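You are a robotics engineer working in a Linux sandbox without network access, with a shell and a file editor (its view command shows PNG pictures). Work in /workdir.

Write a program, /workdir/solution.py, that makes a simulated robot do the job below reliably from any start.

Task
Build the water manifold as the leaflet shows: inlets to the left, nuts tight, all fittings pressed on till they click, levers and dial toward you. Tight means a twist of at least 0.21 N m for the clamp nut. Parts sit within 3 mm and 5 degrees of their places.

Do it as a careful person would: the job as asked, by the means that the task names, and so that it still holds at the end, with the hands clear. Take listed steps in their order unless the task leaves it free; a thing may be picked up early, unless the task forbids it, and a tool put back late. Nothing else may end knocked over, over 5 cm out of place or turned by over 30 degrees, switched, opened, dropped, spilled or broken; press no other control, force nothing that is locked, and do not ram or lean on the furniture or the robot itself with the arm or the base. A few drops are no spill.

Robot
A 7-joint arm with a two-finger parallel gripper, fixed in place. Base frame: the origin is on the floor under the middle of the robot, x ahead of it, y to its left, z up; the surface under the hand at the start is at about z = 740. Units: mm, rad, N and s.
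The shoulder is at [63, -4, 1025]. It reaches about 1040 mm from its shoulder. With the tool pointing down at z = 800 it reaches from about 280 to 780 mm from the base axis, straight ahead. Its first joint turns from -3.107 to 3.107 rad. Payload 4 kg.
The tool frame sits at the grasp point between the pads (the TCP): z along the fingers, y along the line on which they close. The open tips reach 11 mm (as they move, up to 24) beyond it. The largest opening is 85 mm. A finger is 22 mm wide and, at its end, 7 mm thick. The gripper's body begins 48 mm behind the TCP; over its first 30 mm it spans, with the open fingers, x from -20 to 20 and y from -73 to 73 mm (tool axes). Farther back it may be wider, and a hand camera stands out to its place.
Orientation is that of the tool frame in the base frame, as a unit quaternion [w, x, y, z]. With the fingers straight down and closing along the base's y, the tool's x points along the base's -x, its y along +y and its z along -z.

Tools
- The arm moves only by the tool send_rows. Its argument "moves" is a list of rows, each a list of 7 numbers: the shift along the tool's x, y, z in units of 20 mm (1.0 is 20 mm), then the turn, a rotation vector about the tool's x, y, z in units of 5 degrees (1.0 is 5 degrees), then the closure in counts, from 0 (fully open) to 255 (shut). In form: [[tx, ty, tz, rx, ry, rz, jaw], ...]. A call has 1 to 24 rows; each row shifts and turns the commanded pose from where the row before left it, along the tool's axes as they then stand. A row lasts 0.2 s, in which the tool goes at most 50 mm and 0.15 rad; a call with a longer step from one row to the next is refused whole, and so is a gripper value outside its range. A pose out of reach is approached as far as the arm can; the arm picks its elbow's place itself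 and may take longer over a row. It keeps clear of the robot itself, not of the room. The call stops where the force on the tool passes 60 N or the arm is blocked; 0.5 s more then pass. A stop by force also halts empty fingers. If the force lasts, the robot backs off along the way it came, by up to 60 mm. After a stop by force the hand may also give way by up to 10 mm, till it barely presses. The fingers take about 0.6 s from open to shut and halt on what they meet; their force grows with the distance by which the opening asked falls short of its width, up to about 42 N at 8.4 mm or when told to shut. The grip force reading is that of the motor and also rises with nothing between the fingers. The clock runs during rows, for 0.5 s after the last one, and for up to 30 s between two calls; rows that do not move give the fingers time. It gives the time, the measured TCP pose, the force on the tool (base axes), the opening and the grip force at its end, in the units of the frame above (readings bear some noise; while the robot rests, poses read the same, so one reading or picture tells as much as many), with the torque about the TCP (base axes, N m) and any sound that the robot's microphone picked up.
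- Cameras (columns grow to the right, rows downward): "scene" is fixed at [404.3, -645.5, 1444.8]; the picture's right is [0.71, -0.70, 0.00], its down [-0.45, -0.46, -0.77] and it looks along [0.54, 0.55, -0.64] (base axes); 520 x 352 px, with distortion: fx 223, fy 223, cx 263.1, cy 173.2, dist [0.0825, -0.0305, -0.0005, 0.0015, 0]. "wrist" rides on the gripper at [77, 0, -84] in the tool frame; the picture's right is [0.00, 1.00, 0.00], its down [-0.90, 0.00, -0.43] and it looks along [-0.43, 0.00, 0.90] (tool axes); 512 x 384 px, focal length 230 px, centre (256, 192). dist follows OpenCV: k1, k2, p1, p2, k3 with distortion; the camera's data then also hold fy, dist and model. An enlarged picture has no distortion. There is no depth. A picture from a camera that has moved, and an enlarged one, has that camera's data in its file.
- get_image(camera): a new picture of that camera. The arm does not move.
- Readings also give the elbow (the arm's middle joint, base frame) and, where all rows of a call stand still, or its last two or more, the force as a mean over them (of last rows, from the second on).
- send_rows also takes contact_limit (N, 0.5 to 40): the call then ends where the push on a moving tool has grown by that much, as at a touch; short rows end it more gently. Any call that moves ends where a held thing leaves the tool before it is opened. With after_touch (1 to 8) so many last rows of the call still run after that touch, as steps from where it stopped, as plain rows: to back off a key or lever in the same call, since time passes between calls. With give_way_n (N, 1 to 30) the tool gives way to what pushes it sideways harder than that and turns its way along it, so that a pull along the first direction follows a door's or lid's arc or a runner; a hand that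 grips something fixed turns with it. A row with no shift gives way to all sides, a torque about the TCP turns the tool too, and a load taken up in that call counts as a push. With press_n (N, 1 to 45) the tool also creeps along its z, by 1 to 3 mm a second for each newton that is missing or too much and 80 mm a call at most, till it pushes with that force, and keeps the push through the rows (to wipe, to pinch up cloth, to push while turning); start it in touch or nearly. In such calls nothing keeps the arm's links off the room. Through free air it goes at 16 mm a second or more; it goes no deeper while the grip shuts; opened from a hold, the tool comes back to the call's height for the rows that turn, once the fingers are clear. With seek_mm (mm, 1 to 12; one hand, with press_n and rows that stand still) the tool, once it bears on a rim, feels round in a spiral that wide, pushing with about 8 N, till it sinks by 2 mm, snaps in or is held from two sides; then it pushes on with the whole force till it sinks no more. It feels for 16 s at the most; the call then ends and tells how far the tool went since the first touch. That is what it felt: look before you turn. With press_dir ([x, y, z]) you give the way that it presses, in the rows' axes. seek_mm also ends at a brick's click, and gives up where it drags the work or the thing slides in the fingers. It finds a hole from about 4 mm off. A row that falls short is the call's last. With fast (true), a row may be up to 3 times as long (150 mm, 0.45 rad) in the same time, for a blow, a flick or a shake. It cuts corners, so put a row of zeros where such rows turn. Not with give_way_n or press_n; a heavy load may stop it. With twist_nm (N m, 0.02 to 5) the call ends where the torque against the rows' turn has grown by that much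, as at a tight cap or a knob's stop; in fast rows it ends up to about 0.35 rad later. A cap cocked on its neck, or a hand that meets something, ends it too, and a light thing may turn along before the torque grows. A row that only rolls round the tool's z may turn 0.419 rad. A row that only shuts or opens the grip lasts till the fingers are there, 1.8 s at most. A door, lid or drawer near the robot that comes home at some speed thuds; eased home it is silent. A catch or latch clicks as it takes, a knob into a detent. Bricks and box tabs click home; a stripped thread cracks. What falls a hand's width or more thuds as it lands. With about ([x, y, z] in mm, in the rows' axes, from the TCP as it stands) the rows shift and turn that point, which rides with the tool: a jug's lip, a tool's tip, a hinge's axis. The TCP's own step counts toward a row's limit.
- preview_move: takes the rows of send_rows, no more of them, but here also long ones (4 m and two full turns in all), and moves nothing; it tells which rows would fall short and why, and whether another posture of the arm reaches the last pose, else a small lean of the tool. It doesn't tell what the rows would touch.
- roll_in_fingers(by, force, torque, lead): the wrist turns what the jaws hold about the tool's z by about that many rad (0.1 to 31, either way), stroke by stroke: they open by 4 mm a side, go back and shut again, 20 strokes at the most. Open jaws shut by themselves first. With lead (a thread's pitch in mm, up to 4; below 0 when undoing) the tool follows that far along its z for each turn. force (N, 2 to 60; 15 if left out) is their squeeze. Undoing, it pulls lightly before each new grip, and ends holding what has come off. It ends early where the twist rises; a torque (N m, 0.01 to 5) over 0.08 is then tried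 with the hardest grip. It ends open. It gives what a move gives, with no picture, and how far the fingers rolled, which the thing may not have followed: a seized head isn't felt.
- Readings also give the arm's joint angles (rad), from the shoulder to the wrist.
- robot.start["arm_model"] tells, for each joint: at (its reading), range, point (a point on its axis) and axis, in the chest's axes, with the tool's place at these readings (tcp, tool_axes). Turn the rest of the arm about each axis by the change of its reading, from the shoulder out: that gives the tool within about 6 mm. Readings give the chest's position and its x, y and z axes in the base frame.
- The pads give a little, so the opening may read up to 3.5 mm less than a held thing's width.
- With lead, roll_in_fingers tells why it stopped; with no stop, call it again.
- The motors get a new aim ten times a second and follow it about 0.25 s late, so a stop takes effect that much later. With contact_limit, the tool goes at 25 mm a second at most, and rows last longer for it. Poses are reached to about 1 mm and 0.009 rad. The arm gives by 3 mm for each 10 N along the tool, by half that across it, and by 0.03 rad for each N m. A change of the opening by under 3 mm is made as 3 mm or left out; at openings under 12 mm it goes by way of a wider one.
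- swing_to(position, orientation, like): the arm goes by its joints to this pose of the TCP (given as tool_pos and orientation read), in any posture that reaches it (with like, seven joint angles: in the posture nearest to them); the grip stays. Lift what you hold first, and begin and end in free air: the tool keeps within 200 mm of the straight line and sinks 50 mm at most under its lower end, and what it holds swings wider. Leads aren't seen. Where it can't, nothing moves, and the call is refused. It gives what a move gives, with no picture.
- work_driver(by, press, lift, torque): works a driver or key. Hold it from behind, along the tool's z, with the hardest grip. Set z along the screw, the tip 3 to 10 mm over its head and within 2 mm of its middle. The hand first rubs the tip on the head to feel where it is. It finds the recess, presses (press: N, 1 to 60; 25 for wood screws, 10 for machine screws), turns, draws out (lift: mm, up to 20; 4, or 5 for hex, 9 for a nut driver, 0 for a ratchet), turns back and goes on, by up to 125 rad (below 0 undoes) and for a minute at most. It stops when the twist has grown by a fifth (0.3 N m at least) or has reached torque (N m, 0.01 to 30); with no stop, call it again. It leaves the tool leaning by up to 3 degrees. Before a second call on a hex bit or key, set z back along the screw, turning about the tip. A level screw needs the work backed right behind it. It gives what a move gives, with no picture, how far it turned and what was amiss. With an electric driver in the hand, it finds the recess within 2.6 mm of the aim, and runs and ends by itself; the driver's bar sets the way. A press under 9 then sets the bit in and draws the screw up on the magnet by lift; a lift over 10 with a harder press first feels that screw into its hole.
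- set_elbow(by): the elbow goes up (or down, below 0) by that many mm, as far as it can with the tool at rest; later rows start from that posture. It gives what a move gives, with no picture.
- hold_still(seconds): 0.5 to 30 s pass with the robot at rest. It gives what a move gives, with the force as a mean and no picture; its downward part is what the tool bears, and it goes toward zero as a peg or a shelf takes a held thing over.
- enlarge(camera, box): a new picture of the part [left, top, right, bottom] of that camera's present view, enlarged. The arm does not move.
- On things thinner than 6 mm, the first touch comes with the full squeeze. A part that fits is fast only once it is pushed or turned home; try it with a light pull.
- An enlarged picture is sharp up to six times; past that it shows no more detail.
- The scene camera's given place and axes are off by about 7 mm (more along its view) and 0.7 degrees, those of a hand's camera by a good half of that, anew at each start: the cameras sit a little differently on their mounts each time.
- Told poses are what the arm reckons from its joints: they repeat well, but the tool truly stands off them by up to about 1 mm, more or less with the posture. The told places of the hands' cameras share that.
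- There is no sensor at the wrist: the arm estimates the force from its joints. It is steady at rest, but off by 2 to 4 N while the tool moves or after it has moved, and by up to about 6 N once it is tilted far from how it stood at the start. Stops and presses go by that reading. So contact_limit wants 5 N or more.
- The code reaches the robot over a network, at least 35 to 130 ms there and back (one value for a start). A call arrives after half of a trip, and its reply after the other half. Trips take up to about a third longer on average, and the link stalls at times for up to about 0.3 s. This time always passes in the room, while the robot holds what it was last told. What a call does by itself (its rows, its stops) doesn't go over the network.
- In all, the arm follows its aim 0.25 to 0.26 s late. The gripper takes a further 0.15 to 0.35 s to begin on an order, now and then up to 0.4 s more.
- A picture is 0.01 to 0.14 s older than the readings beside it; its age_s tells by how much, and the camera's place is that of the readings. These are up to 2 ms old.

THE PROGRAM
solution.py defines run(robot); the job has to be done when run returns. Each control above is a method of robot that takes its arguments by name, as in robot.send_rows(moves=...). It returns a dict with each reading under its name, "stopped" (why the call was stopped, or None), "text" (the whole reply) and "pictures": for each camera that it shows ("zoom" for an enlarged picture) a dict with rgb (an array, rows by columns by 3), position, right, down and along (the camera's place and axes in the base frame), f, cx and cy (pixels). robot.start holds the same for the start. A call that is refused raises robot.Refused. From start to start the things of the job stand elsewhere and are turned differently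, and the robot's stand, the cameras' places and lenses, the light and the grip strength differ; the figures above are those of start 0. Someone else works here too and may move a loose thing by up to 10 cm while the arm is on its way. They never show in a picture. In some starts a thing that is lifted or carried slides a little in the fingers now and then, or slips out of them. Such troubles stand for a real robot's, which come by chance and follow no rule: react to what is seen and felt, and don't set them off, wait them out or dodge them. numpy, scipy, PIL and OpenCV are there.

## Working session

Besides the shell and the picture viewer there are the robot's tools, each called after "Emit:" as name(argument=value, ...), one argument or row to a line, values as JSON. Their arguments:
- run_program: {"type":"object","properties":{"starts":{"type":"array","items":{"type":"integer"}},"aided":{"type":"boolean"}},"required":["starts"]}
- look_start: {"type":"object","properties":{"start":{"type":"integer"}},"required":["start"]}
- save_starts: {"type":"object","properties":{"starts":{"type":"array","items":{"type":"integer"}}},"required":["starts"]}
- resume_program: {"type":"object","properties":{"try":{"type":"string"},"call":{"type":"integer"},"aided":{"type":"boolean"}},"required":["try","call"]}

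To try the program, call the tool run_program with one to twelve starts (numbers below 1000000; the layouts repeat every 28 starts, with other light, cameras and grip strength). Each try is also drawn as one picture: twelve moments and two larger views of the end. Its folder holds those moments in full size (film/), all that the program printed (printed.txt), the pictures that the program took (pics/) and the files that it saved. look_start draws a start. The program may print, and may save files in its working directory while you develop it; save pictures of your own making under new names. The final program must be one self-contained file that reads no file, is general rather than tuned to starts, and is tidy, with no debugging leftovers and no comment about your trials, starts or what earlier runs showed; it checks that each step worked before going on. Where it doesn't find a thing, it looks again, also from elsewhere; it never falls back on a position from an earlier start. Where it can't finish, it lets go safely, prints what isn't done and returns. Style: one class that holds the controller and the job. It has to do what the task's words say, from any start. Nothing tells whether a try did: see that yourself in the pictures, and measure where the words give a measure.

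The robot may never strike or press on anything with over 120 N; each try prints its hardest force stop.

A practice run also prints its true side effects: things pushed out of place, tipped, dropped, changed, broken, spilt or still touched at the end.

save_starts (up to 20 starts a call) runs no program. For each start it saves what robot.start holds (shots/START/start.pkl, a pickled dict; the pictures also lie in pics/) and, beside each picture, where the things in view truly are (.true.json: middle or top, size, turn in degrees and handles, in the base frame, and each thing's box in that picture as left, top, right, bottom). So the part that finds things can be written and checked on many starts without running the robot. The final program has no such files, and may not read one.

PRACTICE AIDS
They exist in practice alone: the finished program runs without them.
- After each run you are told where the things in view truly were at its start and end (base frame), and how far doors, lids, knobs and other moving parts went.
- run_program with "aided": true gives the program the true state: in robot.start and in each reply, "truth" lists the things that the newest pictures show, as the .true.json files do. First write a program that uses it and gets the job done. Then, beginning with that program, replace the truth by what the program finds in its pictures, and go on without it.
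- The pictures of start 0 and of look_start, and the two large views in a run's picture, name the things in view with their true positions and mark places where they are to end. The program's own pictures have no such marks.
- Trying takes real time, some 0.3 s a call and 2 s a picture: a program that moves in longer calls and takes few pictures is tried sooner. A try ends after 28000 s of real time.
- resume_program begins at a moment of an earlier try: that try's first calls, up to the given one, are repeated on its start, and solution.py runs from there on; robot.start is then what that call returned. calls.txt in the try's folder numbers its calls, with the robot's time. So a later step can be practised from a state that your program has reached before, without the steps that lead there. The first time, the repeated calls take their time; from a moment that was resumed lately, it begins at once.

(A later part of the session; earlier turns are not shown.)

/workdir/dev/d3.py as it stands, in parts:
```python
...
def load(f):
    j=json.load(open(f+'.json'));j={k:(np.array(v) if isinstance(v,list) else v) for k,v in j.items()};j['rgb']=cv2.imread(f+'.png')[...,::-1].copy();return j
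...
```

```bash
cd /workdir; cat dev/geo.py dev/arm.py
```

```text
from functools import lru_cache
from types import SimpleNamespace as Record

import cv2
import numpy as np
from scipy import ndimage
from scipy.spatial.transform import Rotation

# ---------------------------------------------------------------- poses (4 x 4, mm and degrees)

X, Y, Z = np.eye(3)


def shift(x=0.0, y=0.0, z=0.0):
    pose = np.eye(4)
    pose[:3, 3] = x, y, z
    return pose


def turn(axis, degrees):
    pose = np.eye(4)
    pose[:3, :3] = cv2.Rodrigues(np.radians(degrees) * np.asarray(axis, float))[0]
    return pose


def twist(six):
    """A small pose from a shift and a rotation vector in degrees."""
    return shift(*six[:3]) @ turn(six[3:], 1.0)


def untwist(pose):
    return np.r_[pose[:3, 3], Rotation.from_matrix(pose[:3, :3]).as_rotvec(degrees=True)]


def inverse(pose):
    back = np.eye(4)
    back[:3, :3] = pose[:3, :3].T
    back[:3, 3] = -pose[:3, 3] @ pose[:3, :3]
    return back


def apply(pose, points):
    return np.asarray(points, float) @ pose[:3, :3].T + pose[:3, 3]


def unit(vectors):
    return vectors / np.maximum(np.linalg.norm(vectors, axis=-1, keepdims=True), 1e-9)


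def heading(vector):
    return np.degrees(np.arctan2(vector[1], vector[0]))


def wrap(degrees, period=360.0):
    return (degrees + period / 2) % period - period / 2


# ---------------------------------------------------------------- shapes made of convex solids

# Paint: (log brightness, red-green, blue-yellow) against the table.
PAINTS = dict(none=(0, 0, 0), red=(-0.2, 0.5, -0.25), blue=(-0.2, -0.15, 0.4), brass=(-0.1, 0.13, -0.33),
              copper=(0, 0.3, -0.25), wood=(0.1, 0.07, -0.13), black=(-1.2, 0, 0), white=(0.5, 0, 0), steel=(0, 0, 0))
PAINT = {name: index for index, name in enumerate(PAINTS)}
TONES = np.array(list(PAINTS.values()))


def prism(paint, section, low, high, taper=1.0, at=None):
    """A convex section drawn along z from low to high, its top scaled by taper."""
    section = np.asarray(section, float)
    ends = [np.c_[section * scale, np.full(len(section), z)] for scale, z in ((1.0, low), (taper, high))]
    corners = np.vstack(ends)
    return PAINT[paint], corners if at is None else apply(at, corners)


def rod(paint, radius, low, high, taper=1.0, at=None, sides=24):
    angles = np.arange(sides) * 2 * np.pi / sides
    return prism(paint, radius * np.c_[np.cos(angles), np.sin(angles)], low, high, taper, at)


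def block(paint, xs, ys, zs, at=None):
    (x0, x1), (y0, y1) = sorted(xs), sorted(ys)
    return prism(paint, [(x0, y0), (x1, y0), (x1, y1), (x0, y1)], *zs, at=at)


def shape(solids):
    """Collects the faces and edges of solids for drawing, ray casting and distances."""
    planes, first, ends, faces, owner = [], [], [], [], []
    for index, (_, corners) in enumerate(solids):
        n, base = len(corners) // 2, len(planes)
        low, high = corners[:n], corners[n:]
        up = np.cross(low[1] - low[0], low[2] - low[1])
        normals = unit(np.vstack([np.cross(np.roll(low, -1, 0) - low, high - low), up, up]))
        anchors = np.vstack([low, low[0], high[0]])
        normals *= np.sign(np.sum(normals * (anchors - corners.mean(0)), 1))[:, None]
        first.append(base)
        planes.extend(np.c_[normals, -np.sum(normals * anchors, 1)])
        for i in range(n):
            j = (i + 1) % n
            ends += [(low[i], low[j]), (high[i], high[j]), (low[j], high[j])]
            faces += [(base + i, base + n), (base + i, base + n + 1), (base + i, base + j)]
            owner += [index] * 3
    planes, faces = np.array(planes), np.array(faces)
    sharp = np.sum(planes[faces[:, 0], :3] * planes[faces[:, 1], :3], 1) < 0.75
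    corners = np.vstack([c for _, c in solids])
    middle = (corners.min(0) + corners.max(0)) / 2
    return Record(solids=solids, paints=np.array([p for p, _ in solids]), planes=planes, first=np.array(first),
                  ends=np.array(ends), faces=faces, owner=np.array(owner), sharp=sharp, corners=corners,
                  middle=middle, radius=np.linalg.norm(corners - middle, axis=1).max())


def cast(form, eye, rays):
    """The solid that each ray meets first (-1: none), and how many ray lengths away."""
    slope = rays @ form.planes[:, :3].T
    slope[np.abs(slope) < 1e-9] = 1e-9
    cross = -(form.planes[:, :3] @ eye + form.planes[:, 3]) / slope
    enter = np.maximum.reduceat(np.where(slope < 0, cross, -np.inf), form.first, axis=1)
    leave = np.minimum.reduceat(np.where(slope > 0, cross, np.inf), form.first, axis=1)
    enter[(enter > leave) | (enter < 0)] = np.inf
    depth = enter.min(1)
    return np.where(np.isfinite(depth), enter.argmin(1), -1), depth


def distance(form, points):
    """A lower bound of each point's distance from a shape, below 0 inside it."""
    heights = points @ form.planes[:, :3].T + form.planes[:, 3]
    return np.maximum.reduceat(heights, form.first, axis=1).min(1)


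# ---------------------------------------------------------------- pictures

def project(view, points):
    """Pixels of points that are given in the camera's frame."""
    return view.f * points[..., :2] / np.maximum(points[..., 2:], 1.0) + view.centre


def rays_of(view, pixels):
    return np.concatenate([(pixels - view.centre) / view.f, np.ones(pixels.shape[:-1] + (1,))], -1)


def sample(image, pixels):
    pixels = pixels.astype(np.float32)
    return cv2.remap(image, pixels[..., 0], pixels[..., 1], cv2.INTER_LINEAR, borderMode=cv2.BORDER_REPLICATE)


def tones_of(rgb, grey):
    """Brightness and two colour differences, with the table's grey as zero."""
    r, g, b = np.moveaxis(cv2.GaussianBlur(rgb.astype(np.float32), (0, 0), 0.7) / grey.astype(np.float32), -1, 0)
    total = r + g + b + 0.3
    return np.dstack([np.log(total / 3.3), (r - g) / total, (b - (r + g) / 2) / total])


def outline(form, seen_at, view, hiders=(), most=450):
    """Points on a shape's visible edges, with their normals in the picture and the paints on both sides."""
    back = inverse(seen_at)
    eye = back[:3, 3]
    facing = (form.planes[:, :3] @ eye + form.planes[:, 3] > 0)[form.faces]
    edges = np.flatnonzero((facing[:, 0] != facing[:, 1]) | (facing.all(1) & form.sharp))
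    ends = project(view, apply(seen_at, form.ends[edges]))
    lengths = np.minimum(np.linalg.norm(ends[:, 1] - ends[:, 0], axis=1), 2000.0) + 1e-6
    marks = np.arange(0.5, lengths.sum(), max(2.0, lengths.sum() / (4 * most)))
    which = np.searchsorted(np.cumsum(lengths), marks)
    share = 1 - (np.cumsum(lengths)[which] - marks) / lengths[which]
    edge = edges[which]
    points = form.ends[edge, 0] + share[:, None] * (form.ends[edge, 1] - form.ends[edge, 0])
    local = apply(seen_at, points)
    pixels = project(view, local)
    normals = unit(ends[which, 1] - ends[which, 0])[:, ::-1] * (1, -1)
    keep = np.flatnonzero((local[:, 2] > 20) & np.all((pixels > 3) & (pixels < view.size - 4), 1))
    keep = keep[::len(keep) // (2 * most) + 1]
    for other, other_at in ((form, seen_at), *hiders):
        other_back = inverse(other_at)
        slack = 1 - 0.7 / local[keep, 2] if other is form else 1 - 3.0 / local[keep, 2]
        keep = keep[cast(other, other_back[:3, 3], local[keep] @ other_back[:3, :3].T)[1] > slack]
    sides = [cast(form, eye, rays_of(view, pixels[keep] + s * normals[keep]) @ back[:3, :3].T)[0] for s in (-1.2, 1.2)]
    paints = np.where(np.array(sides) < 0, PAINT["none"], form.paints[np.array(sides)]).T
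    crease = facing[edge[keep]].all(1) & (sides[0] == sides[1]) & (sides[0] == form.owner[edge[keep]])
    useful = (paints[:, 0] != paints[:, 1]) | (crease & ~TONES[paints[:, 0], 1:].any(1))
    keep = keep[useful]
    return Record(points=points[keep], pixels=pixels[keep], normals=normals[keep], paints=paints[useful],
                  scale=view.f / local[keep, 2], crease=crease[useful], edge=edge[keep], share=share[keep])


def find_edges(line, view, reach):
    """Looks across each outline point, up to reach mm, for the step that its two paints should make."""
    span = np.maximum(reach * line.scale, 2.5)
    steps = np.arange(-np.ceil(span.max()) - 2, np.ceil(span.max()) + 2.1, 0.5)
    across = line.pixels[:, None] + steps[:, None] * line.normals[:, None]
    along = line.normals[:, None, ::-1] * (1, -1)
    profile = sum(sample(view.tones, across + k * along) for k in (-1.2, 0, 1.2)) / 3
    slope, steps = profile[:, 4:] - profile[:, :-4], steps[2:-2]
    step = TONES[line.paints[:, 1]] - TONES[line.paints[:, 0]]
    coloured = np.linalg.norm(step[:, 1:], axis=1) > 0.1
    dark = (line.paints == PAINT["black"]).sum(1) == 1
    step[:, 0] *= np.where(coloured & ~dark, 0.0, 0.3)
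    strength = np.einsum("nsc,nc->ns", slope * (0.3, 1, 1), unit(step))
    plain = ~coloured & ~dark
    strength[plain] = np.linalg.norm(slope[plain] * (0.4, 1, 1), axis=2)
    rated = np.sqrt(np.maximum(strength, 0)) * np.exp(-0.35 * (steps / span[:, None]) ** 2)
    peak = (strength[:, 1:-1] >= strength[:, :-2]) & (strength[:, 1:-1] >= strength[:, 2:])
    rated = np.where(peak & (np.abs(steps[1:-1]) <= span[:, None]), rated[:, 1:-1], 0)
    rows, best = np.arange(len(rated)), rated.argmax(1) + 1
    before, top, after = (strength[rows, best + k] for k in (-1, 0, 1))
    offset = steps[best] + 0.25 * np.clip((after - before) / np.maximum(2 * top - before - after, 1e-6), -1, 1)
    weight = np.clip((top - 0.012) / 0.04, 0, 1) * (rated.max(1) > 0) * np.where(line.crease, 0.5, 1)
    return offset, weight


def align(sights, values, spread, reaches=(5, 3, 1.5, 1)):
    """Adjusts values till shapes' edges lie on the pictures' edges.

    Each sight is (shape, view, function from the values to the shape's pose in the camera, hiders).
    Gives the values and the share of the outline that was found.
    """
    values, prior, found = np.array(values, float), np.array(values, float), 0.0
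    stiffness = np.diag(1.0 / np.asarray(spread, float) ** 2)
    for reach in reaches:
        slopes, misses, weights, scales, worth = [], [], [], [], []
        for form, view, placed, hiders in sights:
            line = outline(form, placed(values), view, hiders)
            if len(line.points) < 5:
                continue
            offset, weight = find_edges(line, view, reach)
            moved = [project(view, apply(placed(values + 0.01 * d), line.points)) for d in np.eye(len(values))]
            slopes.append(np.sum((np.array(moved) - line.pixels) * line.normals, 2).T / 0.01)
            misses.append(offset)
            weights.append(weight)
            scales.append(line.scale)
            worth.append(np.where(line.crease, 0.3, 1))
        if not slopes:
            return values, 0.0
        slope, miss, weight, scale, worth = map(np.concatenate, (slopes, misses, weights, scales, worth))
        change = np.zeros(len(values))
        for width in np.geomspace(reach, 0.3 * reach, 6):
            trust = 0.1 * weight / (1 + ((miss - slope @ change) / np.maximum(width * scale, 0.7)) ** 2) ** 2
            change = np.linalg.solve(slope.T * trust @ slope + stiffness,
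                                     slope.T @ (trust * miss) + stiffness @ (prior - values))
        values = values + change
        near = np.abs(miss - slope @ change) < np.maximum(0.7 * scale, 1.0)
        found = float(np.average(near & (weight > 0.1), weights=worth))
    return values, found

def pose_of(position, orientation):
    pose = shift(*position)
    pose[:3, :3] = Rotation.from_quat(np.roll(orientation, -1)).as_matrix()
    return pose


def hand_at(point, yaw, lean=0.0):
    """The tool pointing down, camera toward yaw, its fingers leaning toward the camera's side."""
    return shift(*point) @ turn(Z, yaw) @ turn(X, 180) @ turn(Y, lean)


def fingertip(opening):
    """How far the fingertips stand beyond the TCP."""
    return np.sqrt(57.5 ** 2 - (opening / 2 - 5.5) ** 2) - 33


def arm_of(start):
    model = start["arm_model"]
    chest = shift(*start["chest position"])
    chest[:3, :3] = np.array(start["chest axes"]).T
    arm = Record(at=np.array(model["at"]), limits=np.array(model["range"]), points=apply(chest, model["point"]),
                 axes=unit(np.array(model["axis"]) @ chest[:3, :3].T),
                 tool=pose_of(start["tool_pos"], start["orientation"]))
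    arm.upper, arm.fore = (np.linalg.norm(arm.points[i + 2] - arm.points[i]) for i in (1, 3))
    arm.wrist = apply(inverse(arm.tool), arm.points[5])
    return arm


def forward(arm, joints):
    """The tool's pose, and a point and the axis of each joint."""
    moved, points, axes = np.eye(4), [], []
    for point, axis, angle in zip(arm.points, arm.axes, np.degrees(joints - arm.at)):
        points.append(apply(moved, point))
        axes.append(moved[:3, :3] @ axis)
        moved = moved @ turn(axis, angle)
        moved[:3, 3] = points[-1] - moved[:3, :3] @ point
    return moved @ arm.tool, np.array(points), np.array(axes)


def joints_for(arm, pose):
    """The elbow-up posture for a pose of the tool, or None where it is out of comfortable reach."""
    wrist = apply(pose, arm.wrist)
    aim = wrist - (*arm.points[0, :2], arm.points[1, 2])
    if np.linalg.norm(aim) > arm.upper + arm.fore - 5:
        return None
    for _ in range(3):
        bend = np.arccos(np.clip((aim @ aim - arm.upper ** 2 - arm.fore ** 2) / (2 * arm.upper * arm.fore), -1, 1))
        pitch = np.arctan2(np.hypot(*aim[:2]), aim[2]) - np.arctan2(arm.fore * np.sin(bend),
                                                                   arm.upper + arm.fore * np.cos(bend))
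        joints = np.array([np.arctan2(aim[1], aim[0]), pitch, 0, bend, 0, 0, 0])
        straight, points, axes = forward(arm, joints)
        aim = aim + wrist - points[5]
    basis = np.array([np.cross(axes[5], axes[4]), axes[5], axes[4]])
    m = basis @ pose[:3, :3] @ straight[:3, :3].T @ basis.T
    joints[4:] = (np.arctan2(m[1, 2], m[0, 2]), np.arccos(np.clip(m[2, 2], -1, 1)),
                  np.arctan2(m[2, 1], -m[2, 0]) * np.sign(axes[4] @ axes[6]))
    inside = np.all(joints > (-2.8, -2.0, -1, 0.2, -2.0, 0.1, -2.8)) and np.all(joints < (2.8, 2.0, 1, 2.49, 2.0, 1.95, 2.8))
    return joints if inside else None
```

```bash
cd /workdir; cat dev/parts.py dev/find.py dev/t1.py
```

```text
# ---------------------------------------------------------------- the things of the job

PITCH = 44.0            # between the spigots of a bar
SPIGOT_TOP = 45.0       # over the underside of a bar
SOCKET_DEPTH = 16.0     # of a fitting that has clicked home
SADDLE_FLOOR = 23.8     # over the table
STRAP_SEAT = 49.8
STUD_TOP = 75.0


def board_solids():
    solids = [block("wood", (-75, 75), (-180, 180), (0, 10))]
    for side in (1, -1):
        at, wide = shift(0, 150 * side), (-10, 10)
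        upright = at @ turn(X, 90)
        solids += [block("black", (-70, 70), wide, (10, 23.3), at),
                   prism("black", [(-26, 23.3), (26, 23.3), (26, 42), (24, 45.5), (-24, 45.5), (-26, 42)], *wide, at=upright),
                   rod("steel", 4, 45.5, STUD_TOP, at=at)]
        for end in (1, -1):
            post = np.array([(54, 23.3), (70, 23.3), (70, 45.5), (56, 45.5), (54, 42)]) * (end, 1)
            solids += [prism("black", post, *wide, at=upright), rod("steel", 2.8, 45.5, 58.5, at=at @ shift(62 * end)),
                       rod("steel", 3.6, 10, 10.8, at=shift(66 * end, 171 * side))]
    return solids


def spigot_at(index):
    """The top of a bar's spigot, counted from the inlet."""
    return shift(0, (2.5 - index) * PITCH, SPIGOT_TOP)


def bar_solids(colour):
    inlet = shift(0, 0, 13) @ turn(X, -90)
    solids = [block(colour, (-12.5, 12.5), (-168, 168), (0, 25.6)), rod("brass", 11.4, 168, 176, at=inlet, sides=6),
              rod("brass", 8.7, 176, 194, at=inlet)]
    solids += [block(colour, (-16, 16), (133.3 * end, 138.5 * end), (0.5, 25.5)) for end in (1, -1)]
    for at in map(spigot_at, range(6)):
        solids += [rod("copper", 7.3, -19.4, -1, at=at), rod("copper", 7.3, -1, 0, 0.87, at), rod("black", 5.5, 0, 0.1, at=at)]
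    return solids


def valve_solids(colour):
    return [rod(colour, 12.5, 0, 15.8), rod("brass", 12.5, 15.8, 18.8), rod(colour, 12.5, 18.8, 35.7),
            rod(colour, 12.5, 35.7, 38, 0.83), rod("brass", 6.4, 38, 53), rod("brass", 6.4, 53, 58, 0.85),
            rod("brass", 4.2, 11, 18.4, at=shift(0, 0, 29) @ turn(Y, -90)), block(colour, (-25, -18.4), (-4.3, 4.3), (17.3, 40.5))]


def gauge_solids():
    dial = shift(0, 0, 47) @ turn(Y, -90)
    return [rod("black", 12.4, 0, 21), rod("brass", 6, 21, 28, sides=6), rod("black", 20, -8.7, 8.7, at=dial)]


def strap_solids():
    holes = [rod("black", radius, 10, 10.05, at=shift(x)) for x, radius in ((0, 4.7), (62, 3.6), (-62, 3.6))]
    return [block("steel", (-72, 72), (-11, 11), (0, 10))] + holes


def nut_solids():
    section = [turn(Z, 60 * k)[:2, :2] @ (14.3, side) for k in range(6) for side in (-6, 6)]
    return [prism("black", section, 0, 18)]


def leaflet_solids():
    return [block("white", (0, 3), (-210, 210), (0, 297), at=turn(Y, 20))]


def cloud_of(form, spacing):
    """Points that cover a shape: its edges, and its faces as seen from the six sides."""
    lengths = np.linalg.norm(form.ends[:, 1] - form.ends[:, 0], axis=1)
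    points = [np.linspace(*ends, int(length / spacing) + 2) for ends, length in zip(form.ends, lengths)]
    low, high = form.corners.min(0), form.corners.max(0)
    for axis in range(3):
        lines = [np.arange(low[k], high[k], spacing) if k != axis else [form.middle[k]] for k in range(3)]
        sheet = np.stack(np.meshgrid(*lines), -1).reshape(-1, 3)
        for eye in form.middle + 1e4 * np.outer((1, -1), np.eye(3)[axis]):
            hit, depth = cast(form, eye, sheet - eye)
            points.append(eye + (sheet - eye)[hit >= 0] * depth[hit >= 0, None])
    points = np.vstack(points)
    return points[np.unique(np.round(points / (0.7 * spacing)), axis=0, return_index=True)[1]]


def kind_of(solids, keys, rests=(np.eye(4),), period=360, count=1, spacing=3.0):
    """keys weigh the paints that give a thing away; rests are the ways it can lie, the upright one first."""
    form = shape(solids)
    return Record(form=form, keys=keys, rests=rests, period=period, count=count, cloud=cloud_of(form, spacing))


def lying(height, middle, pitch, roll):
    """A fitting on its side, its top toward x."""
    return shift(0, 0, height) @ turn(Y, pitch) @ turn(Z, roll) @ shift(0, 0, -middle)


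VALVE_RESTS = (np.eye(4), lying(12.5, 29, 90, 108.5), lying(12.5, 29, 90, -108.5))
KINDS = {
    "board": kind_of(board_solids(), dict(wood=0.55, black=0.2), period=180, spacing=4.0),
    "leaflet": kind_of(leaflet_solids(), dict(white=0.4), spacing=12.0),
    "red bar": kind_of(bar_solids("red"), dict(red=0.55, brass=0.15)),
    "blue bar": kind_of(bar_solids("blue"), dict(blue=0.55, brass=0.15)),
    "red valve": kind_of(valve_solids("red"), dict(red=0.5, brass=0.2), VALVE_RESTS, count=4),
    "blue valve": kind_of(valve_solids("blue"), dict(blue=0.5, brass=0.2), VALVE_RESTS, count=5),
    "gauge": kind_of(gauge_solids(), dict(black=0.55, brass=0.1), (np.eye(4), lying(11.3, 33.5, 94.4, 180))),
    "nut": kind_of(nut_solids(), dict(black=0.55), period=60, count=2),
    "strap": kind_of(strap_solids(), dict(black=0.3), period=180, count=2),
    "cap": kind_of([rod("white", 12.5, 0, 23.7), rod("white", 12.5, 23.7, 26, 0.84)], dict(white=0.4), period=1, count=2),
}


@lru_cache(maxsize=None)
def hand_form(inner, opening):
    """The hand in the tool frame, its pads filling what they sweep from the opening down to inner."""
    tip, half = fingertip(inner), opening / 2
    solids = [rod("black", 47, -330, -92, sides=8), block("black", (-20, 20), (-half - 32, half + 32), (-92, -48)),
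              block("black", (-62, -20), (-21, 21), (-128, -85)), block("black", (20, 104), (-16, 16), (-125, -77)),
              block("black", (40, 80), (-46, 46), (-165, -138))]
    for side in (1, -1):
        back = np.array([(half + 6, tip - 6), (half + 15, tip - 24), (half + 27, tip - 48), (half + 27, -48),
                         (half + 2, -48), (half + 2, tip - 37)]) * (side, 1)
        solids += [block("black", (-11, 11), (side * inner / 2, side * (half + 7.3)), (fingertip(opening) - 38, tip)),
                   prism("black", back, -11, 11, at=turn(Z, 90) @ turn(X, 90)),
                   block("black", (-19, 19), (side * (half + 2), side * (half + 30)), (-48, tip - 40))]
    return shape(solids)


# ---------------------------------------------------------------- finding things on the table

def likeness(tones, paint, cell):
    """How much each cell of a picture of the table looks like a paint, from 0 to 1."""
    light, colour = tones[..., 0], tones[..., 1:]
    strength = np.linalg.norm(colour, axis=2)
    if paint == "black":
        return np.clip((-0.4 - light) / 0.3, 0, 1) * np.clip((0.16 - strength) / 0.06, 0, 1)
    if paint == "white":
        coarse = np.clip(128 + 100 * cv2.resize(light, None, fx=cell / 8, fy=cell / 8, interpolation=cv2.INTER_AREA), 0, 255)
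        around = (cv2.resize(cv2.medianBlur(coarse.astype(np.uint8), 9), light.shape[::-1]) - 128.0) / 100
        return np.clip((light - around - 0.02) / 0.1, 0, 1) * np.clip((0.09 - strength) / 0.04, 0, 1)
    wanted = TONES[PAINT[paint], 1:]
    along = colour @ unit(wanted)
    return np.clip(along / np.linalg.norm(wanted) / 0.25 - 0.8, 0, 1) * np.clip((along / (strength + 1e-6) - 0.84) / 0.08, 0, 1)


def grain(tones):
    """Two maps that hold the direction of edges as a doubled angle; faint edges count less."""
    weighed = tones * np.float32((0.5, 1, 1))
    dy, dx = np.gradient(weighed, axis=(0, 1))
    total = np.sum(dx * dx + dy * dy, 2) + 0.015 ** 2
    return np.dstack([np.sum(dx * dx - dy * dy, 2) / total, np.sum(2 * dx * dy, 2) / total])


def chart_of(views, middle, half, cell):
    """Lays pictures flat on the level square round a point; each cell comes from the one that shows it best."""
    steps = np.arange(-np.ceil(half / cell), np.ceil(half / cell) + 1) * cell
    points = np.stack(np.meshgrid(middle[0] + steps, middle[1] + steps, [middle[2]]), -1)[:, :, 0].astype(np.float32)
    size = len(steps)
    chart = Record(points=points, cell=cell, tones=np.zeros((size, size, 3), np.float32), worth=np.zeros((size, size)),
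                   edges=np.zeros((size, size, 2), np.float32), eyes=np.zeros((size, size, 3)), paints={})
    for view in views:
        local = apply(inverse(view.pose), points)
        pixels = project(view, local)
        inside = np.all((pixels > 1) & (pixels < view.size - 2), 2) & (sample(view.clear, pixels) > 0.99)
        worth = inside * view.f * (view.pose[2, 3] - middle[2]) ** 2 / np.linalg.norm(local, axis=2) ** 3
        better = worth > chart.worth
        if better.any():
            blur = 0.4 * cell * np.median(view.f / local[better, 2])
            tones = sample(cv2.GaussianBlur(view.tones, (0, 0), blur), pixels)
            chart.tones[better], chart.edges[better] = tones[better], grain(tones)[better]
            chart.worth[better], chart.eyes[better] = worth[better], view.pose[:3, 3]
    return chart


def sketch(form, pose, eye, corner, size, cell):
    """Paints a shape as a chart would show it from an eye. Gives the paints and their tones."""
    paints, shade = np.zeros((size, size), np.uint8), np.zeros((size, size), np.float32)
    solids = [(paint, apply(pose, corners)) for paint, corners in form.solids]
    solids.sort(key=lambda solid: (round(solid[1][:, 2].mean()), -np.linalg.norm(solid[1].mean(0) - eye)))
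    for paint, corners in solids:
        flat = eye[:2] + (corners - eye)[:, :2] * (eye[2] - corner[2]) / np.maximum(eye[2] - corners[:, 2:], 20)
        marks = np.round((flat - corner[:2]) / cell * 16).astype(np.int32).reshape(2, -1, 2)
        hull = cv2.convexHull(marks.reshape(-1, 2))
        cv2.fillConvexPoly(paints, hull, paint, cv2.LINE_8, 4)
        cv2.fillConvexPoly(shade, hull, -0.3, cv2.LINE_8, 4)
        ends = corners.reshape(2, -1, 3).mean(1)
        if (ends[1] - ends[0])[2] > 0.7 * np.linalg.norm(ends[1] - ends[0]):
            cv2.fillConvexPoly(shade, marks[1], 0.3, cv2.LINE_8, 4)
    tones = TONES[paints].astype(np.float32)
    tones[..., 0] += shade
    return paints, tones


def template_of(kind, paints, tones, cell):
    """Weights that rate a piece of a chart: the key paints inside and not round them, and edges along the outline."""
    layers, ring = [], np.ones((2 * int(np.ceil(5 / cell)) + 1,) * 2, np.uint8)
    for paint, weight in kind.keys.items():
        inside = (paints == PAINT[paint]).astype(np.uint8)
        around = cv2.dilate(inside, ring) - inside
        layers.append(weight * (inside / max(inside.sum(), 1) - 0.7 * around / max(around.sum(), 1)))
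    edges = grain(cv2.GaussianBlur(tones, (0, 0), 0.5))
    edges *= (1 - sum(kind.keys.values())) / max(np.linalg.norm(edges, axis=2).sum(), 1)
    return np.dstack(layers + [edges]).astype(np.float32)


def search(chart, kind, floor, free, reach, least, rests=None):
    """Places within reach of a chart's middle where a thing seems to rest on a floor, best first: (score, pose)."""
    for paint in kind.keys:
        if paint not in chart.paints:
            chart.paints[paint] = likeness(chart.tones, paint, chart.cell) * (chart.worth > 0)
    thin = max(1, round(kind.form.radius / 45 / chart.cell))
    features = np.dstack([chart.paints[paint] for paint in kind.keys] + [chart.edges]) * free[..., None]
    features = cv2.blur(features.astype(np.float32), (thin | 1,) * 2)[::thin, ::thin]
    cell, points, eyes = chart.cell * thin, chart.points[::thin, ::thin], chart.eyes[::thin, ::thin]
    rim = int((np.linalg.norm(kind.form.corners, axis=1).max() + 12) / cell)
    features = np.pad(features, ((rim, rim), (rim, rim), (0, 0)))
    near = np.linalg.norm(points - chart.points[(len(chart.points) // 2,) * 2], axis=2) < reach
    key = cv2.blur(features[..., 0], (rim // 2 | 1,) * 2)[rim:-rim, rim:-rim] * (rim // 2 * cell) ** 2
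    hopeful = near & (key > (20 if "strap" in kind.name else 0.02 * (rim * cell) ** 2))
    step = min(12.0, np.degrees(2 * cell / kind.form.radius))
    yaws = np.linspace(0, kind.period, int(np.ceil(kind.period / step)), endpoint=False)
    trials = [turn(Z, yaw) @ rest for rest in rests or kind.rests for yaw in yaws]
    best, which = np.zeros(near.shape, np.float32), np.zeros(near.shape, int)
    tile = int(max(160, kind.form.radius) / cell)
    labels = cv2.connectedComponents(hopeful.astype(np.uint8))[1]
    for label, box in enumerate(ndimage.find_objects(labels), 1):
        for top in range(box[0].start, box[0].stop, tile):
            for left in range(box[1].start, box[1].stop, tile):
                area = np.s_[top:min(top + tile, box[0].stop), left:min(left + tile, box[1].stop)]
                cells = np.argwhere(labels[area] == label)
                if len(cells) == 0:
                    continue
                at = tuple(cells[np.argmin(np.abs(cells - cells.mean(0)).sum(1))] + (top, left))
                piece = features[top:area[0].stop + 2 * rim, left:area[1].stop + 2 * rim]
                for index, trial in enumerate(trials):
                    drawn = sketch(kind.form, shift(*points[at][:2], floor) @ trial, eyes[at],
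                                   points[at] - (rim * cell, rim * cell, 0), 2 * rim + 1, cell)
                    score = cv2.matchTemplate(piece, template_of(kind, *drawn, cell), cv2.TM_CCORR) * hopeful[area]
                    which[area][score > best[area]] = index
                    best[area] = np.maximum(best[area], score)
    peaks = np.argwhere((best > least) & (best == ndimage.maximum_filter(best, int(16 / cell) | 1)))
    found = [(float(best[r, c]), shift(*points[r, c, :2], floor) @ trials[which[r, c]]) for r, c in peaks]
    return sorted(found, key=lambda item: -item[0])
import pickle,sys,time,json,re
exec(''.join(open('/workdir/dev/%s.py'%n).read() for n in ('geo','arm','parts','find')))
for n,k in KINDS.items(): k.name=n
def cam_of(pic):
    T=np.eye(4);U,_,V=np.linalg.svd(np.array([pic['right'],pic['down'],pic['along']]).T);T[:3,:3]=U@V;T[:3,3]=pic['position'];return T
def mkview(l,bal):
    pic=l['pic'];rgb=pic['rgb'];lum=rgb.mean(2);lvl=np.median(lum[lum>0.45*np.percentile(lum,80)])
    v=Record(rgb=rgb,tones=tones_of(rgb,bal*lvl),f=pic['f'],centre=np.array([pic['cx'],pic['cy']])-0.5,size=np.array(rgb.shape[1::-1]),pose=cam_of(pic))
    v.clear=np.ones(rgb.shape[:2],np.float32);w=int(l['opening'])
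    for _,c in hand_form(w,w).solids[5:]+hand_form(w,w).solids[1:2]:
        p=project(v,apply(inverse(v.pose)@l['T'],c));cv2.fillConvexPoly(v.clear,cv2.convexHull(np.clip(p,-3e3,3e3).astype(np.int32)),0)
    v.clear=cv2.erode(v.clear,np.ones((int(v.f/25),)*2))
    return v
if __name__=='__main__':
    ims=[]
    for s in (1,5,11,19):
        log=[l for l in pickle.load(open(f'runs/011_start{s}/log.pkl','rb')) if (l['box'] is None)==(sys.argv[1]=='p')]
        px=np.vstack([l['pic']['rgb'][::4,::4].reshape(-1,3) for l in log]).astype(float);px=px[px.mean(1)>70];bal=np.median(px/px.mean(1)[:,None],0)
        V=[mkview(l,bal) for l in log];t=time.time();ch=chart_of(V,(400,0,750),700,2.);print(s,bal.round(2),'chart',round(time.time()-t,1))
        im=np.clip(150*np.exp(ch.tones[...,:1])*(1+np.dstack([1.5*ch.tones[...,1]-ch.tones[...,2],-1.5*ch.tones[...,1]-ch.tones[...,2],2*ch.tones[...,2]])),0,255).astype('u1').copy()
        free=np.ones(ch.worth.shape,np.float32)
        for n,k in KINDS.items():
            if n=='leaflet': continue
            t=time.time();F=search(ch,k,740,free,700,.25);out=[]
            for sc,T in F:
                m=apply(T,k.form.middle);rc=np.round((m[:2]-ch.points[0,0,:2])/2).astype(int)
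                if free[rc[1],rc[0]]==0: continue
                out.append('%.2f'%sc)
                if len(out)<=k.count:
                    p,_=sketch(k.form,T,ch.eyes[rc[1],rc[0]],ch.points[0,0],len(free),2.);free[cv2.dilate(p,np.ones((3,3)))>0]=0
                    cv2.drawContours(im,cv2.findContours((p>0).astype('u1'),0,1)[0],-1,(0,255,0),1)
                else: cv2.putText(im,n[0]+'%d'%(sc*100),tuple(rc),0,.3,(255,0,255))
            print(' ',n,out[:k.count],out[k.count:k.count+3],round(time.time()-t,1),end=';')
        print();ims.append(np.ascontiguousarray(im[:,250:]))
    cv2.imwrite('/tmp/a.png',np.hstack(ims)[...,::-1])
```

```bash
cd /workdir; cat dev/exp.py dev/e3.py dev/e5.py dev/mont.py
```

```text
import pickle
class E:
    def __init__(s,r):
        s.r=r;s.arm=arm_of(pickle.load(open("/workdir/shots/0/start.pkl","rb")));s.jaw=0;s.take(r.start);s.log=[]
    def take(s,r):
        s.last=r;s.T=pose_of(r['tool_pos'],r['orientation']);s.q=np.array(r['joint angles']);return r
    def say(s,tag):
        r=s.last;extra=[l for l in r['text'].split('\n') if l.split(':')[0] not in ('t','tool_pos','orientation','force','ft_torque','opening','finger_force','joint angles','elbow','chest position','chest axes') and not l.startswith('joints allow')]
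        print(tag,r['tool_pos'],'F',r['force'],'w',r['opening'],r['finger_force'],"t",r["t"],s.q.round(2),[x[:200] for x in extra])
    def follow(s,poses,step=40,still=1,**k):
        rows=[];at=s.T
        for T in poses:
            rv=untwist(inverse(at)@T)[3:];d=T[:3,3]-at[:3,3]
            n=int(max(1,np.ceil(np.linalg.norm(d)/step),np.ceil(np.linalg.norm(rv)/8)));R=at[:3,:3]
            for i in range(n):
                rows.append([*(R.T@d/n/20),*(rv/n/5),s.jaw]);R=R@turn(rv,1/n)[:3,:3]
            at=T
        rows+=[[0]*6+[s.jaw]]*still
        for i in range(0,len(rows),24):
            s.take(s.r.send_rows(moves=np.array(rows[i:i+24],float).tolist(),**k))
            if s.last['stopped']: s.say('STOP');return
    def go(s,T,step=30,still=1,fine=0,**k):
        for it in range(1+fine):
            if it and (s.last['stopped'] or np.linalg.norm(T[:3,3]-s.T[:3,3])<.35): break
            s.follow([T],step,still,**k)
    def travel(s,T):
        q=joints_for(s.arm,T);q0=s.q
        n=int(max(np.abs(q-q0).max()/.11,np.linalg.norm(T[:3,3]-s.T[:3,3])/35))+1
        s.follow([forward(s.arm,q0+(q-q0)*k/n)[0] for k in range(1,n)]+[T],48)
        print('travel',q.round(2),(s.q-q).round(2),untwist(inverse(T)@s.T).round(1),s.last['t'])
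    def up(s,d): s.go(shift(0,0,d)@s.T)
    def swing(s,T):
        q=joints_for(s.arm,T);s.take(s.r.swing_to(position=T[:3,3].tolist(),orientation=np.roll(Rotation.from_matrix(T[:3,:3]).as_quat(),1).tolist(),like=q.tolist()));s.say('swing')
    def grip(s,w):
        s.jaw=float(np.clip((85-w)*3,0,255)) if w>0 else 255;s.take(s.r.send_rows(moves=[[0]*6+[s.jaw]]))
    def shot(s,box=(171,170,341,297)):
        p=s.r.enlarge(camera='wrist',box=list(box))['pictures']['zoom'] if box else s.r.get_image(camera='wrist')['pictures']['wrist']
        s.log.append(dict(pic=p,T=s.T,opening=s.last['opening'],box=box));pickle.dump(s.log,open('log.pkl','wb'))
    def scene(s,box=(100,170,220,290)): s.r.enlarge(camera='scene',box=list(box))
    def pick(s,T,w):
        s.travel(shift(0,0,110)@T);s.grip(w);s.go(T@shift(0,0,-35),fine=1);s.go(T,step=5,contact_limit=8,fine=1);s.say('at');s.grip(0);s.say('grip');s.up(100);s.say('lift')
    def press(s,n,rows=6,**k):
        s.take(s.r.send_rows(moves=[[0]*6+[s.jaw]]*rows,press_n=n,**k));s.say('press %s %s'%(n,k))
import time
def run(robot):
    t0=time.time();e=E(robot)
    az=heading(e.T[:3,3]);e.up(1120-e.T[2,3])
    spot=lambda a:turn(Z,a)@hand_at((570,0,1110),0,25)
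    e.swing(spot(az))
    for a in ((-45,-15,15,45,75) if az<20 else (90,60,30,0,-30)):
        e.travel(spot(a));e.shot(None);e.shot((128,0,384,192));e.shot((128,168,384,360))
    print('wall',t0,time.time()-t0)
def tr(e):
    r=e.r.enlarge(camera='wrist',box=[171,150,341,277]);return [(t['centre'],t['yaw'],t['tilt']) for t in r['truth'] if 'red p' in t['name'] and abs(t['centre'][0]-480)<40 and abs(t['centre'][1]-100)<60]
def push(e,T,most,deep,fresh=True):
    if fresh: e.go(shift(0,0,6)@T);e.go(shift(0,0,1)@T,fine=3);e.f0=np.array(e.last['force'])
    out=[];f0=e.f0
    for i in range(20):
        f=np.array(e.last['force'])-f0;d=np.r_[(T[:2,3]-e.T[:2,3])*.7+.2*f[:2],0]+[0,0,-2.5]
        r=e.take(e.r.send_rows(moves=[[*(e.T[:3,:3].T@d/20),0,0,0,255],[0]*6+[255]]));f=np.array(r['force'])-f0
        out.append('%.1f:%d%s'%(T[2,3]-e.T[2,3],round(f[2]),'!' if 'heard' in r['text'] else ''))
        if f[2]>most or T[2,3]-e.T[2,3]>deep: break
    print(' '.join(out),tr(e))
def run(robot):
    e=E(robot);e.jaw=255;e.up(10);Q=shift(500.3,115.3,809);g=hand_at((0,0,41+24.5-2.7),0);T=Q@g
    def wig(axis,a):
        v=np.zeros(6);v[3+axis]=a/5
        r=e.take(robot.send_rows(moves=[list(k*v)+[255] for k in (.5,.5,0,-.5,-.5,-.5,-.5,0,.5,.5,0)],about=[0,0,56]))
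        print('xyz'[axis],a,'%.1f'%(T[2,3]-e.T[2,3]),np.round(r['force']-e.f0),np.round(r['ft_torque'],2),'HEARD' if 'heard' in r['text'] else '',tr(e))
    push(e,T,17,13)
    for axis,a in ((0,2),(1,2),(2,3),(2,6),(2,10),(0,4),(1,4)): wig(axis,a)
    push(e,T,28,14,False)
    for axis,a in ((0,2),(1,2),(2,3),(2,6),(2,10)): wig(axis,a)
    push(e,T,40,24,False)
    e.go(shift(0,0,0)@e.T);e.say('relax')
    for a in (10,-20,10):
        e.take(robot.send_rows(moves=[[0,0,0,0,0,a/10,255]]*2+[[0]*6+[255]]));print(a,e.last['ft_torque'],tr(e))
import sys
from PIL import Image, ImageDraw
def mont(files,cols,out='/tmp/a.png',scale=1):
    ims=[Image.open(f).convert('RGB') for f in files]
    if scale!=1: ims=[m.resize((int(m.width*scale),int(m.height*scale)),Image.LANCZOS) for m in ims]
    w=max(m.width for m in ims);h=max(m.height for m in ims)
    W=Image.new('RGB',(w*cols,h*((len(ims)+cols-1)//cols)))
    for i,m in enumerate(ims):
        ImageDraw.Draw(m).text((3,3),files[i].split('/')[-1],fill=(255,255,0))
        W.paste(m,(w*(i%cols),h*(i//cols)))
    W.save(out)
if __name__=='__main__':
    mont(sys.argv[3:],int(sys.argv[1]),scale=float(sys.argv[2]))
```

```bash
cd /workdir; ls start0/pics shots/0 shots/0/pics; cat shots/0/pics/*scene.true.json | head -c 5000; echo; cat dev/lay.py
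```

```text
shots/0:
pics
start.pkl

shots/0/pics:
000_scene.json
000_scene.png
000_scene.true.json
000_wrist.json
000_wrist.png
000_wrist.true.json

start0/pics:
000_scene.json
000_scene.png
000_wrist.json
000_wrist.png
{"time_s": 0.0, "things": [{"name": "red manifold bar", "centre": [625.0, 53.0, 762.0], "size": [362.0, 32.0, 45.0], "yaw": -90.0, "tilt": 0, "foot_top_z": [740.0, 785.0], "box": [162, 178, 213, 228]}, {"name": "blue manifold bar", "centre": [568.0, 53.0, 762.0], "size": [362.0, 32.0, 45.0], "yaw": -90.0, "tilt": 0, "foot_top_z": [740.0, 785.0], "box": [150, 183, 200, 238]}, {"name": "clamp strap", "centre": [578.0, 359.0, 745.0], "size": [144.0, 22.0, 10.0], "yaw": -48.0, "tilt": 0, "foot_top_z": [740.0, 750.0], "box": [127, 170, 160, 176]}, {"name": "clamp strap", "centre": [577.0, -201.0, 745.0], "size": [144.0, 22.0, 10.0], "yaw": -177.0, "tilt": 0, "foot_top_z": [740.0, 750.0], "box": [190, 231, 228, 264]}, {"name": "red push-fit valve", "centre": [453.0, 433.0, 751.0], "size": [25.0, 38.0, 58.0], "yaw": -12.0, "tilt": 90, "foot_top_z": [733.0, 768.0], "box": [103, 172, 114, 181]}, {"name": "red push-fit valve", "centre": [683.0, 542.0, 751.0], "size": [25.0, 38.0, 58.0], "yaw": -56.0, "tilt": 90, "foot_top_z": [733.0, 768.0], "box": [143, 143, 153, 152]}, {"name": "white stop cap", "centre": [321.0, 275.0, 753.0], "size": [25.0, 25.0, 26.0], "yaw": -38.0, "tilt": 0, "foot_top_z": [740.0, 766.0], "box": [79, 207, 90, 216]}, {"name": "red push-fit valve", "centre": [712.0, 467.0, 751.0], "size": [25.0, 38.0, 58.0], "yaw": 0.0, "tilt": 90, "foot_top_z": [733.0, 768.0], "box": [154, 148, 164, 155]}, {"name": "red push-fit valve", "centre": [675.0, 138.0, 751.0], "size": [25.0, 38.0, 58.0], "yaw": -178.0, "tilt": 90, "foot_top_z": [733.0, 768.0], "box":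 [180, 180, 193, 189]}, {"name": "white stop cap", "centre": [320.0, 154.0, 753.0], "size": [25.0, 25.0, 26.0], "yaw": -30.0, "tilt": 0, "foot_top_z": [740.0, 766.0], "box": [88, 224, 100, 234]}, {"name": "blue push-fit valve", "centre": [457.0, -201.0, 751.0], "size": [25.0, 38.0, 58.0], "yaw": 180.0, "tilt": 90, "foot_top_z": [733.0, 768.0], "box": [170, 261, 188, 278]}, {"name": "blue push-fit valve", "centre": [693.0, -18.0, 751.0], "size": [25.0, 38.0, 58.0], "yaw": -100.0, "tilt": 90, "foot_top_z": [733.0, 768.0], "box": [200, 194, 216, 206]}, {"name": "blue push-fit valve", "centre": [364.0, -73.0, 751.0], "size": [25.0, 38.0, 58.0], "yaw": -8.0, "tilt": 90, "foot_top_z": [735.0, 767.0], "box": [121, 254, 139, 273]}, {"name": "pressure gauge", "centre": [371.0, -135.0, 751.0], "size": [40.0, 25.0, 67.0], "yaw": 8.0, "tilt": 94, "foot_top_z": [736.0, 767.0], "box": [130, 264, 152, 286]}, {"name": "blue push-fit valve", "centre": [477.0, -382.0, 751.0], "size": [25.0, 38.0, 58.0], "yaw": -92.0, "tilt": 90, "foot_top_z": [733.0, 768.0], "box": [205, 297, 226, 321]}, {"name": "blue push-fit valve", "centre": [448.0, -139.0, 753.0], "size": [25.0, 38.0, 58.0], "yaw": -98.0, "tilt": 90, "foot_top_z": [738.0, 768.0], "box": [155, 252, 176, 269]}]}
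import json,pickle,sys,glob
import numpy as np, cv2
tiles=[]
def proj(c,P):
    d=P-c['position']; z=d@c['along']; x=d@c['right']/z; y=d@c['down']/z
    if 'dist' in c:
        k1,k2,p1,p2,k3=c['dist']; r=x*x+y*y; g=1+k1*r+k2*r*r+k3*r**3
        bad=r>2.5
        x,y=x*g+2*p1*x*y+p2*(r+2*x*x),y*g+p1*(r+2*y*y)+2*p2*x*y
        x=np.where(bad,99,x)
    return c['cx']+c['f']*x,c['cy']+c.get('fy',c['f'])*y
for s in range(28):
    d=pickle.load(open(f'shots/{s}/start.pkl','rb'))
    th={}
    for c in ('scene','wrist'):
        for t in json.load(open(f'shots/{s}/pics/000_{c}.true.json'))['things']:
            th[(t['name'],tuple(t['centre']))]=t
    X,Y=np.meshgrid(np.arange(1100,-200,-3.),np.arange(1000,-1000,-3.),indexing='ij')
    P=np.stack([X,Y,X*0+745],-1)
    u,v=proj(d['pictures']['scene'],P)
    im=cv2.remap(d['pictures']['scene']['rgb'],u.astype('f4'),v.astype('f4'),cv2.INTER_CUBIC)
    cv2.circle(im,(333,367),260,(255,255,0),1);cv2.circle(im,(333,367),93,(255,255,0),1)
    cv2.putText(im,str(s),(5,25),0,0.9,(255,0,255),2)
    tiles.append(im[:,50:-50])
    far=sorted([(round(np.hypot(*t['centre'][:2])),t['name'][:9]) for t in th.values()])
    odd=[(t['name'],t['centre'],t['tilt']) for t in th.values() if (t['name'][-5:]=='valve' and (t['tilt']!=90 or t['centre'][2]!=751)) or ('gauge' in t['name'] and t['tilt']!=94) or (t['name'][-5:] not in('valve','gauge') and t['tilt']!=0)]
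    print(s,len(th),far[0],far[-3:],[(t['name'][:3],t['centre'][:2],t['yaw']) for t in th.values() if 'bar' in t['name']],odd)
for k in range(2):
    T=tiles[k*14:k*14+14]+[tiles[0]*0]*2
    cv2.imwrite(f'/tmp/l{k}.png',np.vstack([np.hstack(T[i*4:i*4+4]) for i in range(4)])[...,::-1])
```

View /workdir/start0/pics/000_scene.png

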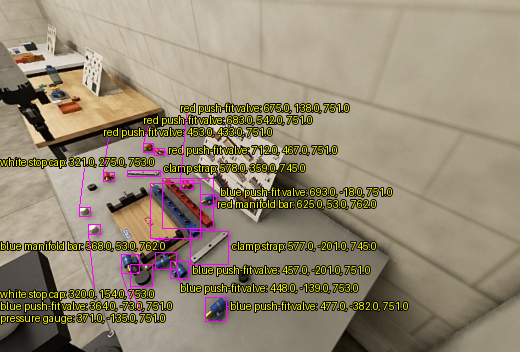

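View /workdir/start0/pics/000_wrist.png

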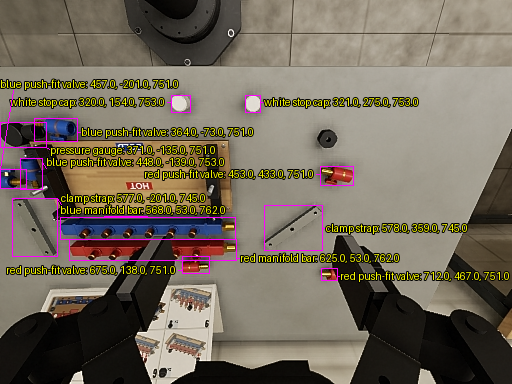

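```bash
cd /workdir; python3 dev/mont.py 7 0.5 $(for i in $(seq 0 27); do echo shots/$i/pics/000_wrist.png; done); python3 - <<'E'
import json,pickle,numpy as np
for s in range(28):
    th={}
    for c in ('scene','wrist'):
        for t in json.load(open(f'shots/{s}/pics/000_{c}.true.json'))['things']: th[(t['name'],tuple(t['centre']))]=t
    d=pickle.load(open(f'shots/{s}/start.pkl','rb'));b=np.array(d['arm_model']['point'][0])+d['chest position']
    out=[]
    for t in th.values():
        v=np.array(t['centre'][:2])-b[:2];r=np.hypot(*v);az=np.degrees(np.arctan2(v[1],v[0]))
        if r>735 and ('strap' in t['name'] or 'bar' in t['name'] or 'gauge' in t['name']): out.append((t['name'][:8],int(r),int((t['yaw']-az+90)%180-90)))
    print(s,len(th),b.round(),out)
E
```

```text
0 16 [ 60.   0. 897.] []
1 16 [ 60.   0. 896.] [('clamp st', 798, 79), ('clamp st', 761, 28)]
2 16 [ 60.   0. 896.] [('clamp st', 811, 72)]
3 16 [ 60.  -0. 896.] []
4 16 [ 60.   0. 896.] [('clamp st', 781, 80)]
5 16 [ 60.   0. 896.] []
6 16 [ 60.   0. 897.] [('clamp st', 811, 70)]
7 16 [ 60.  -0. 897.] []
8 16 [ 60.   0. 897.] [('pressure', 748, -22)]
9 16 [ 60.   0. 896.] [('clamp st', 788, 4)]
10 16 [ 60.   0. 896.] []
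11 16 [ 60.   0. 896.] []
12 16 [ 60.  -0. 896.] [('clamp st', 819, -37)]
13 16 [ 60.  -0. 896.] [('clamp st', 752, -14)]
14 16 [ 60.   0. 896.] [('clamp st', 859, 63)]
15 16 [ 60.   0. 896.] [('clamp st', 768, 83)]
16 16 [ 60.  -0. 896.] []
17 16 [ 60.   0. 897.] [('pressure', 785, 38)]
18 16 [ 60.  -0. 896.] [('clamp st', 811, 27), ('pressure', 820, -72)]
19 16 [ 60.   0. 896.] [('clamp st', 788, -69)]
20 16 [ 60.  -0. 896.] [('clamp st', 791, -38)]
21 16 [ 60.   0. 896.] [('clamp st', 819, 45)]
22 16 [ 60.   0. 897.] [('clamp st', 781, 78), ('clamp st', 807, 19)]
23 16 [ 60.  -0. 896.] [('clamp st', 807, 10)]
24 16 [ 60.   0. 897.] [('clamp st', 762, 59), ('clamp st', 786, 69)]
25 16 [ 60.   0. 896.] []
26 16 [ 60.  -0. 897.] [('pressure', 764, 39)]
27 16 [ 60.   0. 896.] [('pressure', 744, 31)]
```

View /tmp/a.png

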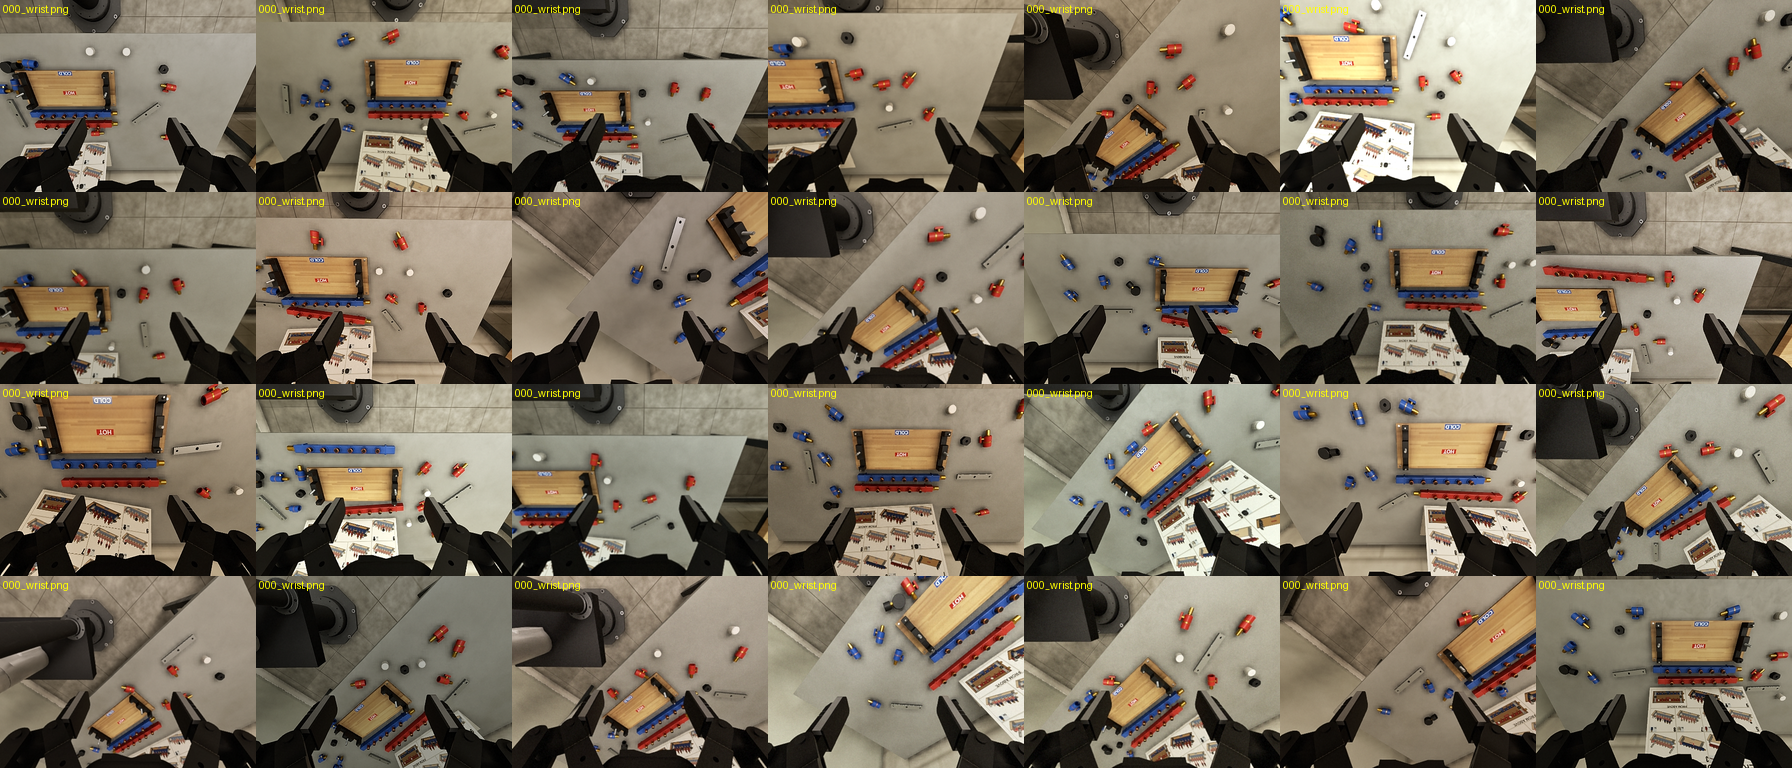

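```bash
cd /workdir; cat > /tmp/v.py <<'E'
import pickle,numpy as np,cv2
rows=[]
for s in (1,5,11,19):
    L=pickle.load(open(f'runs/011_start{s}/log.pkl','rb'))
    az=[abs(np.degrees(np.arctan2(l['T'][1,3],l['T'][0,3]))-8) for l in L];i=int(np.argmin(az));i-=i%3
    rows.append(np.hstack([cv2.resize(L[i+k]['pic']['rgb'],(512,384)) for k in range(3)]))
    p=L[i]['pic']['rgb'];print(s,[l['pic']['rgb'].shape for l in L[i:i+3]],p[0:192,128:384].mean(),L[i+1]['pic']['rgb'].mean(),p[168:360,128:384].mean(),L[i+2]['pic']['rgb'].mean(),L[i+1]['pic']['f'],L[i+1]['pic']['cx'],L[i+1]['pic']['cy'],L[i]['pic']['position'])
cv2.imwrite('/tmp/a.png',np.vstack(rows)[...,::-1])
E
python3 /tmp/v.py
```

```text
1 [(384, 512, 3), (384, 512, 3), (384, 512, 3)] 114.4698486328125 110.17095608181424 104.89048936631944 117.56032986111111 460.8 256.0 384.0 [ 583.1  155.1 1219.8]
5 [(384, 512, 3), (384, 512, 3), (384, 512, 3)] 183.74089898003473 183.30464511447482 150.6877916124132 162.40006679958768 460.8 256.0 384.0 [ 6.0280e+02 -2.0000e-01  1.2198e+03]
11 [(384, 512, 3), (384, 512, 3), (384, 512, 3)] 115.19961886935764 112.52490743001302 104.77354600694444 102.76465861002605 460.8 256.0 384.0 [ 583.9  154.4 1220.3]
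19 [(384, 512, 3), (384, 512, 3), (384, 512, 3)] 155.57137044270834 154.72078280978732 132.6171129014757 127.614256117079 460.8 256.0 384.0 [ 584.2  156.9 1219.1]
```

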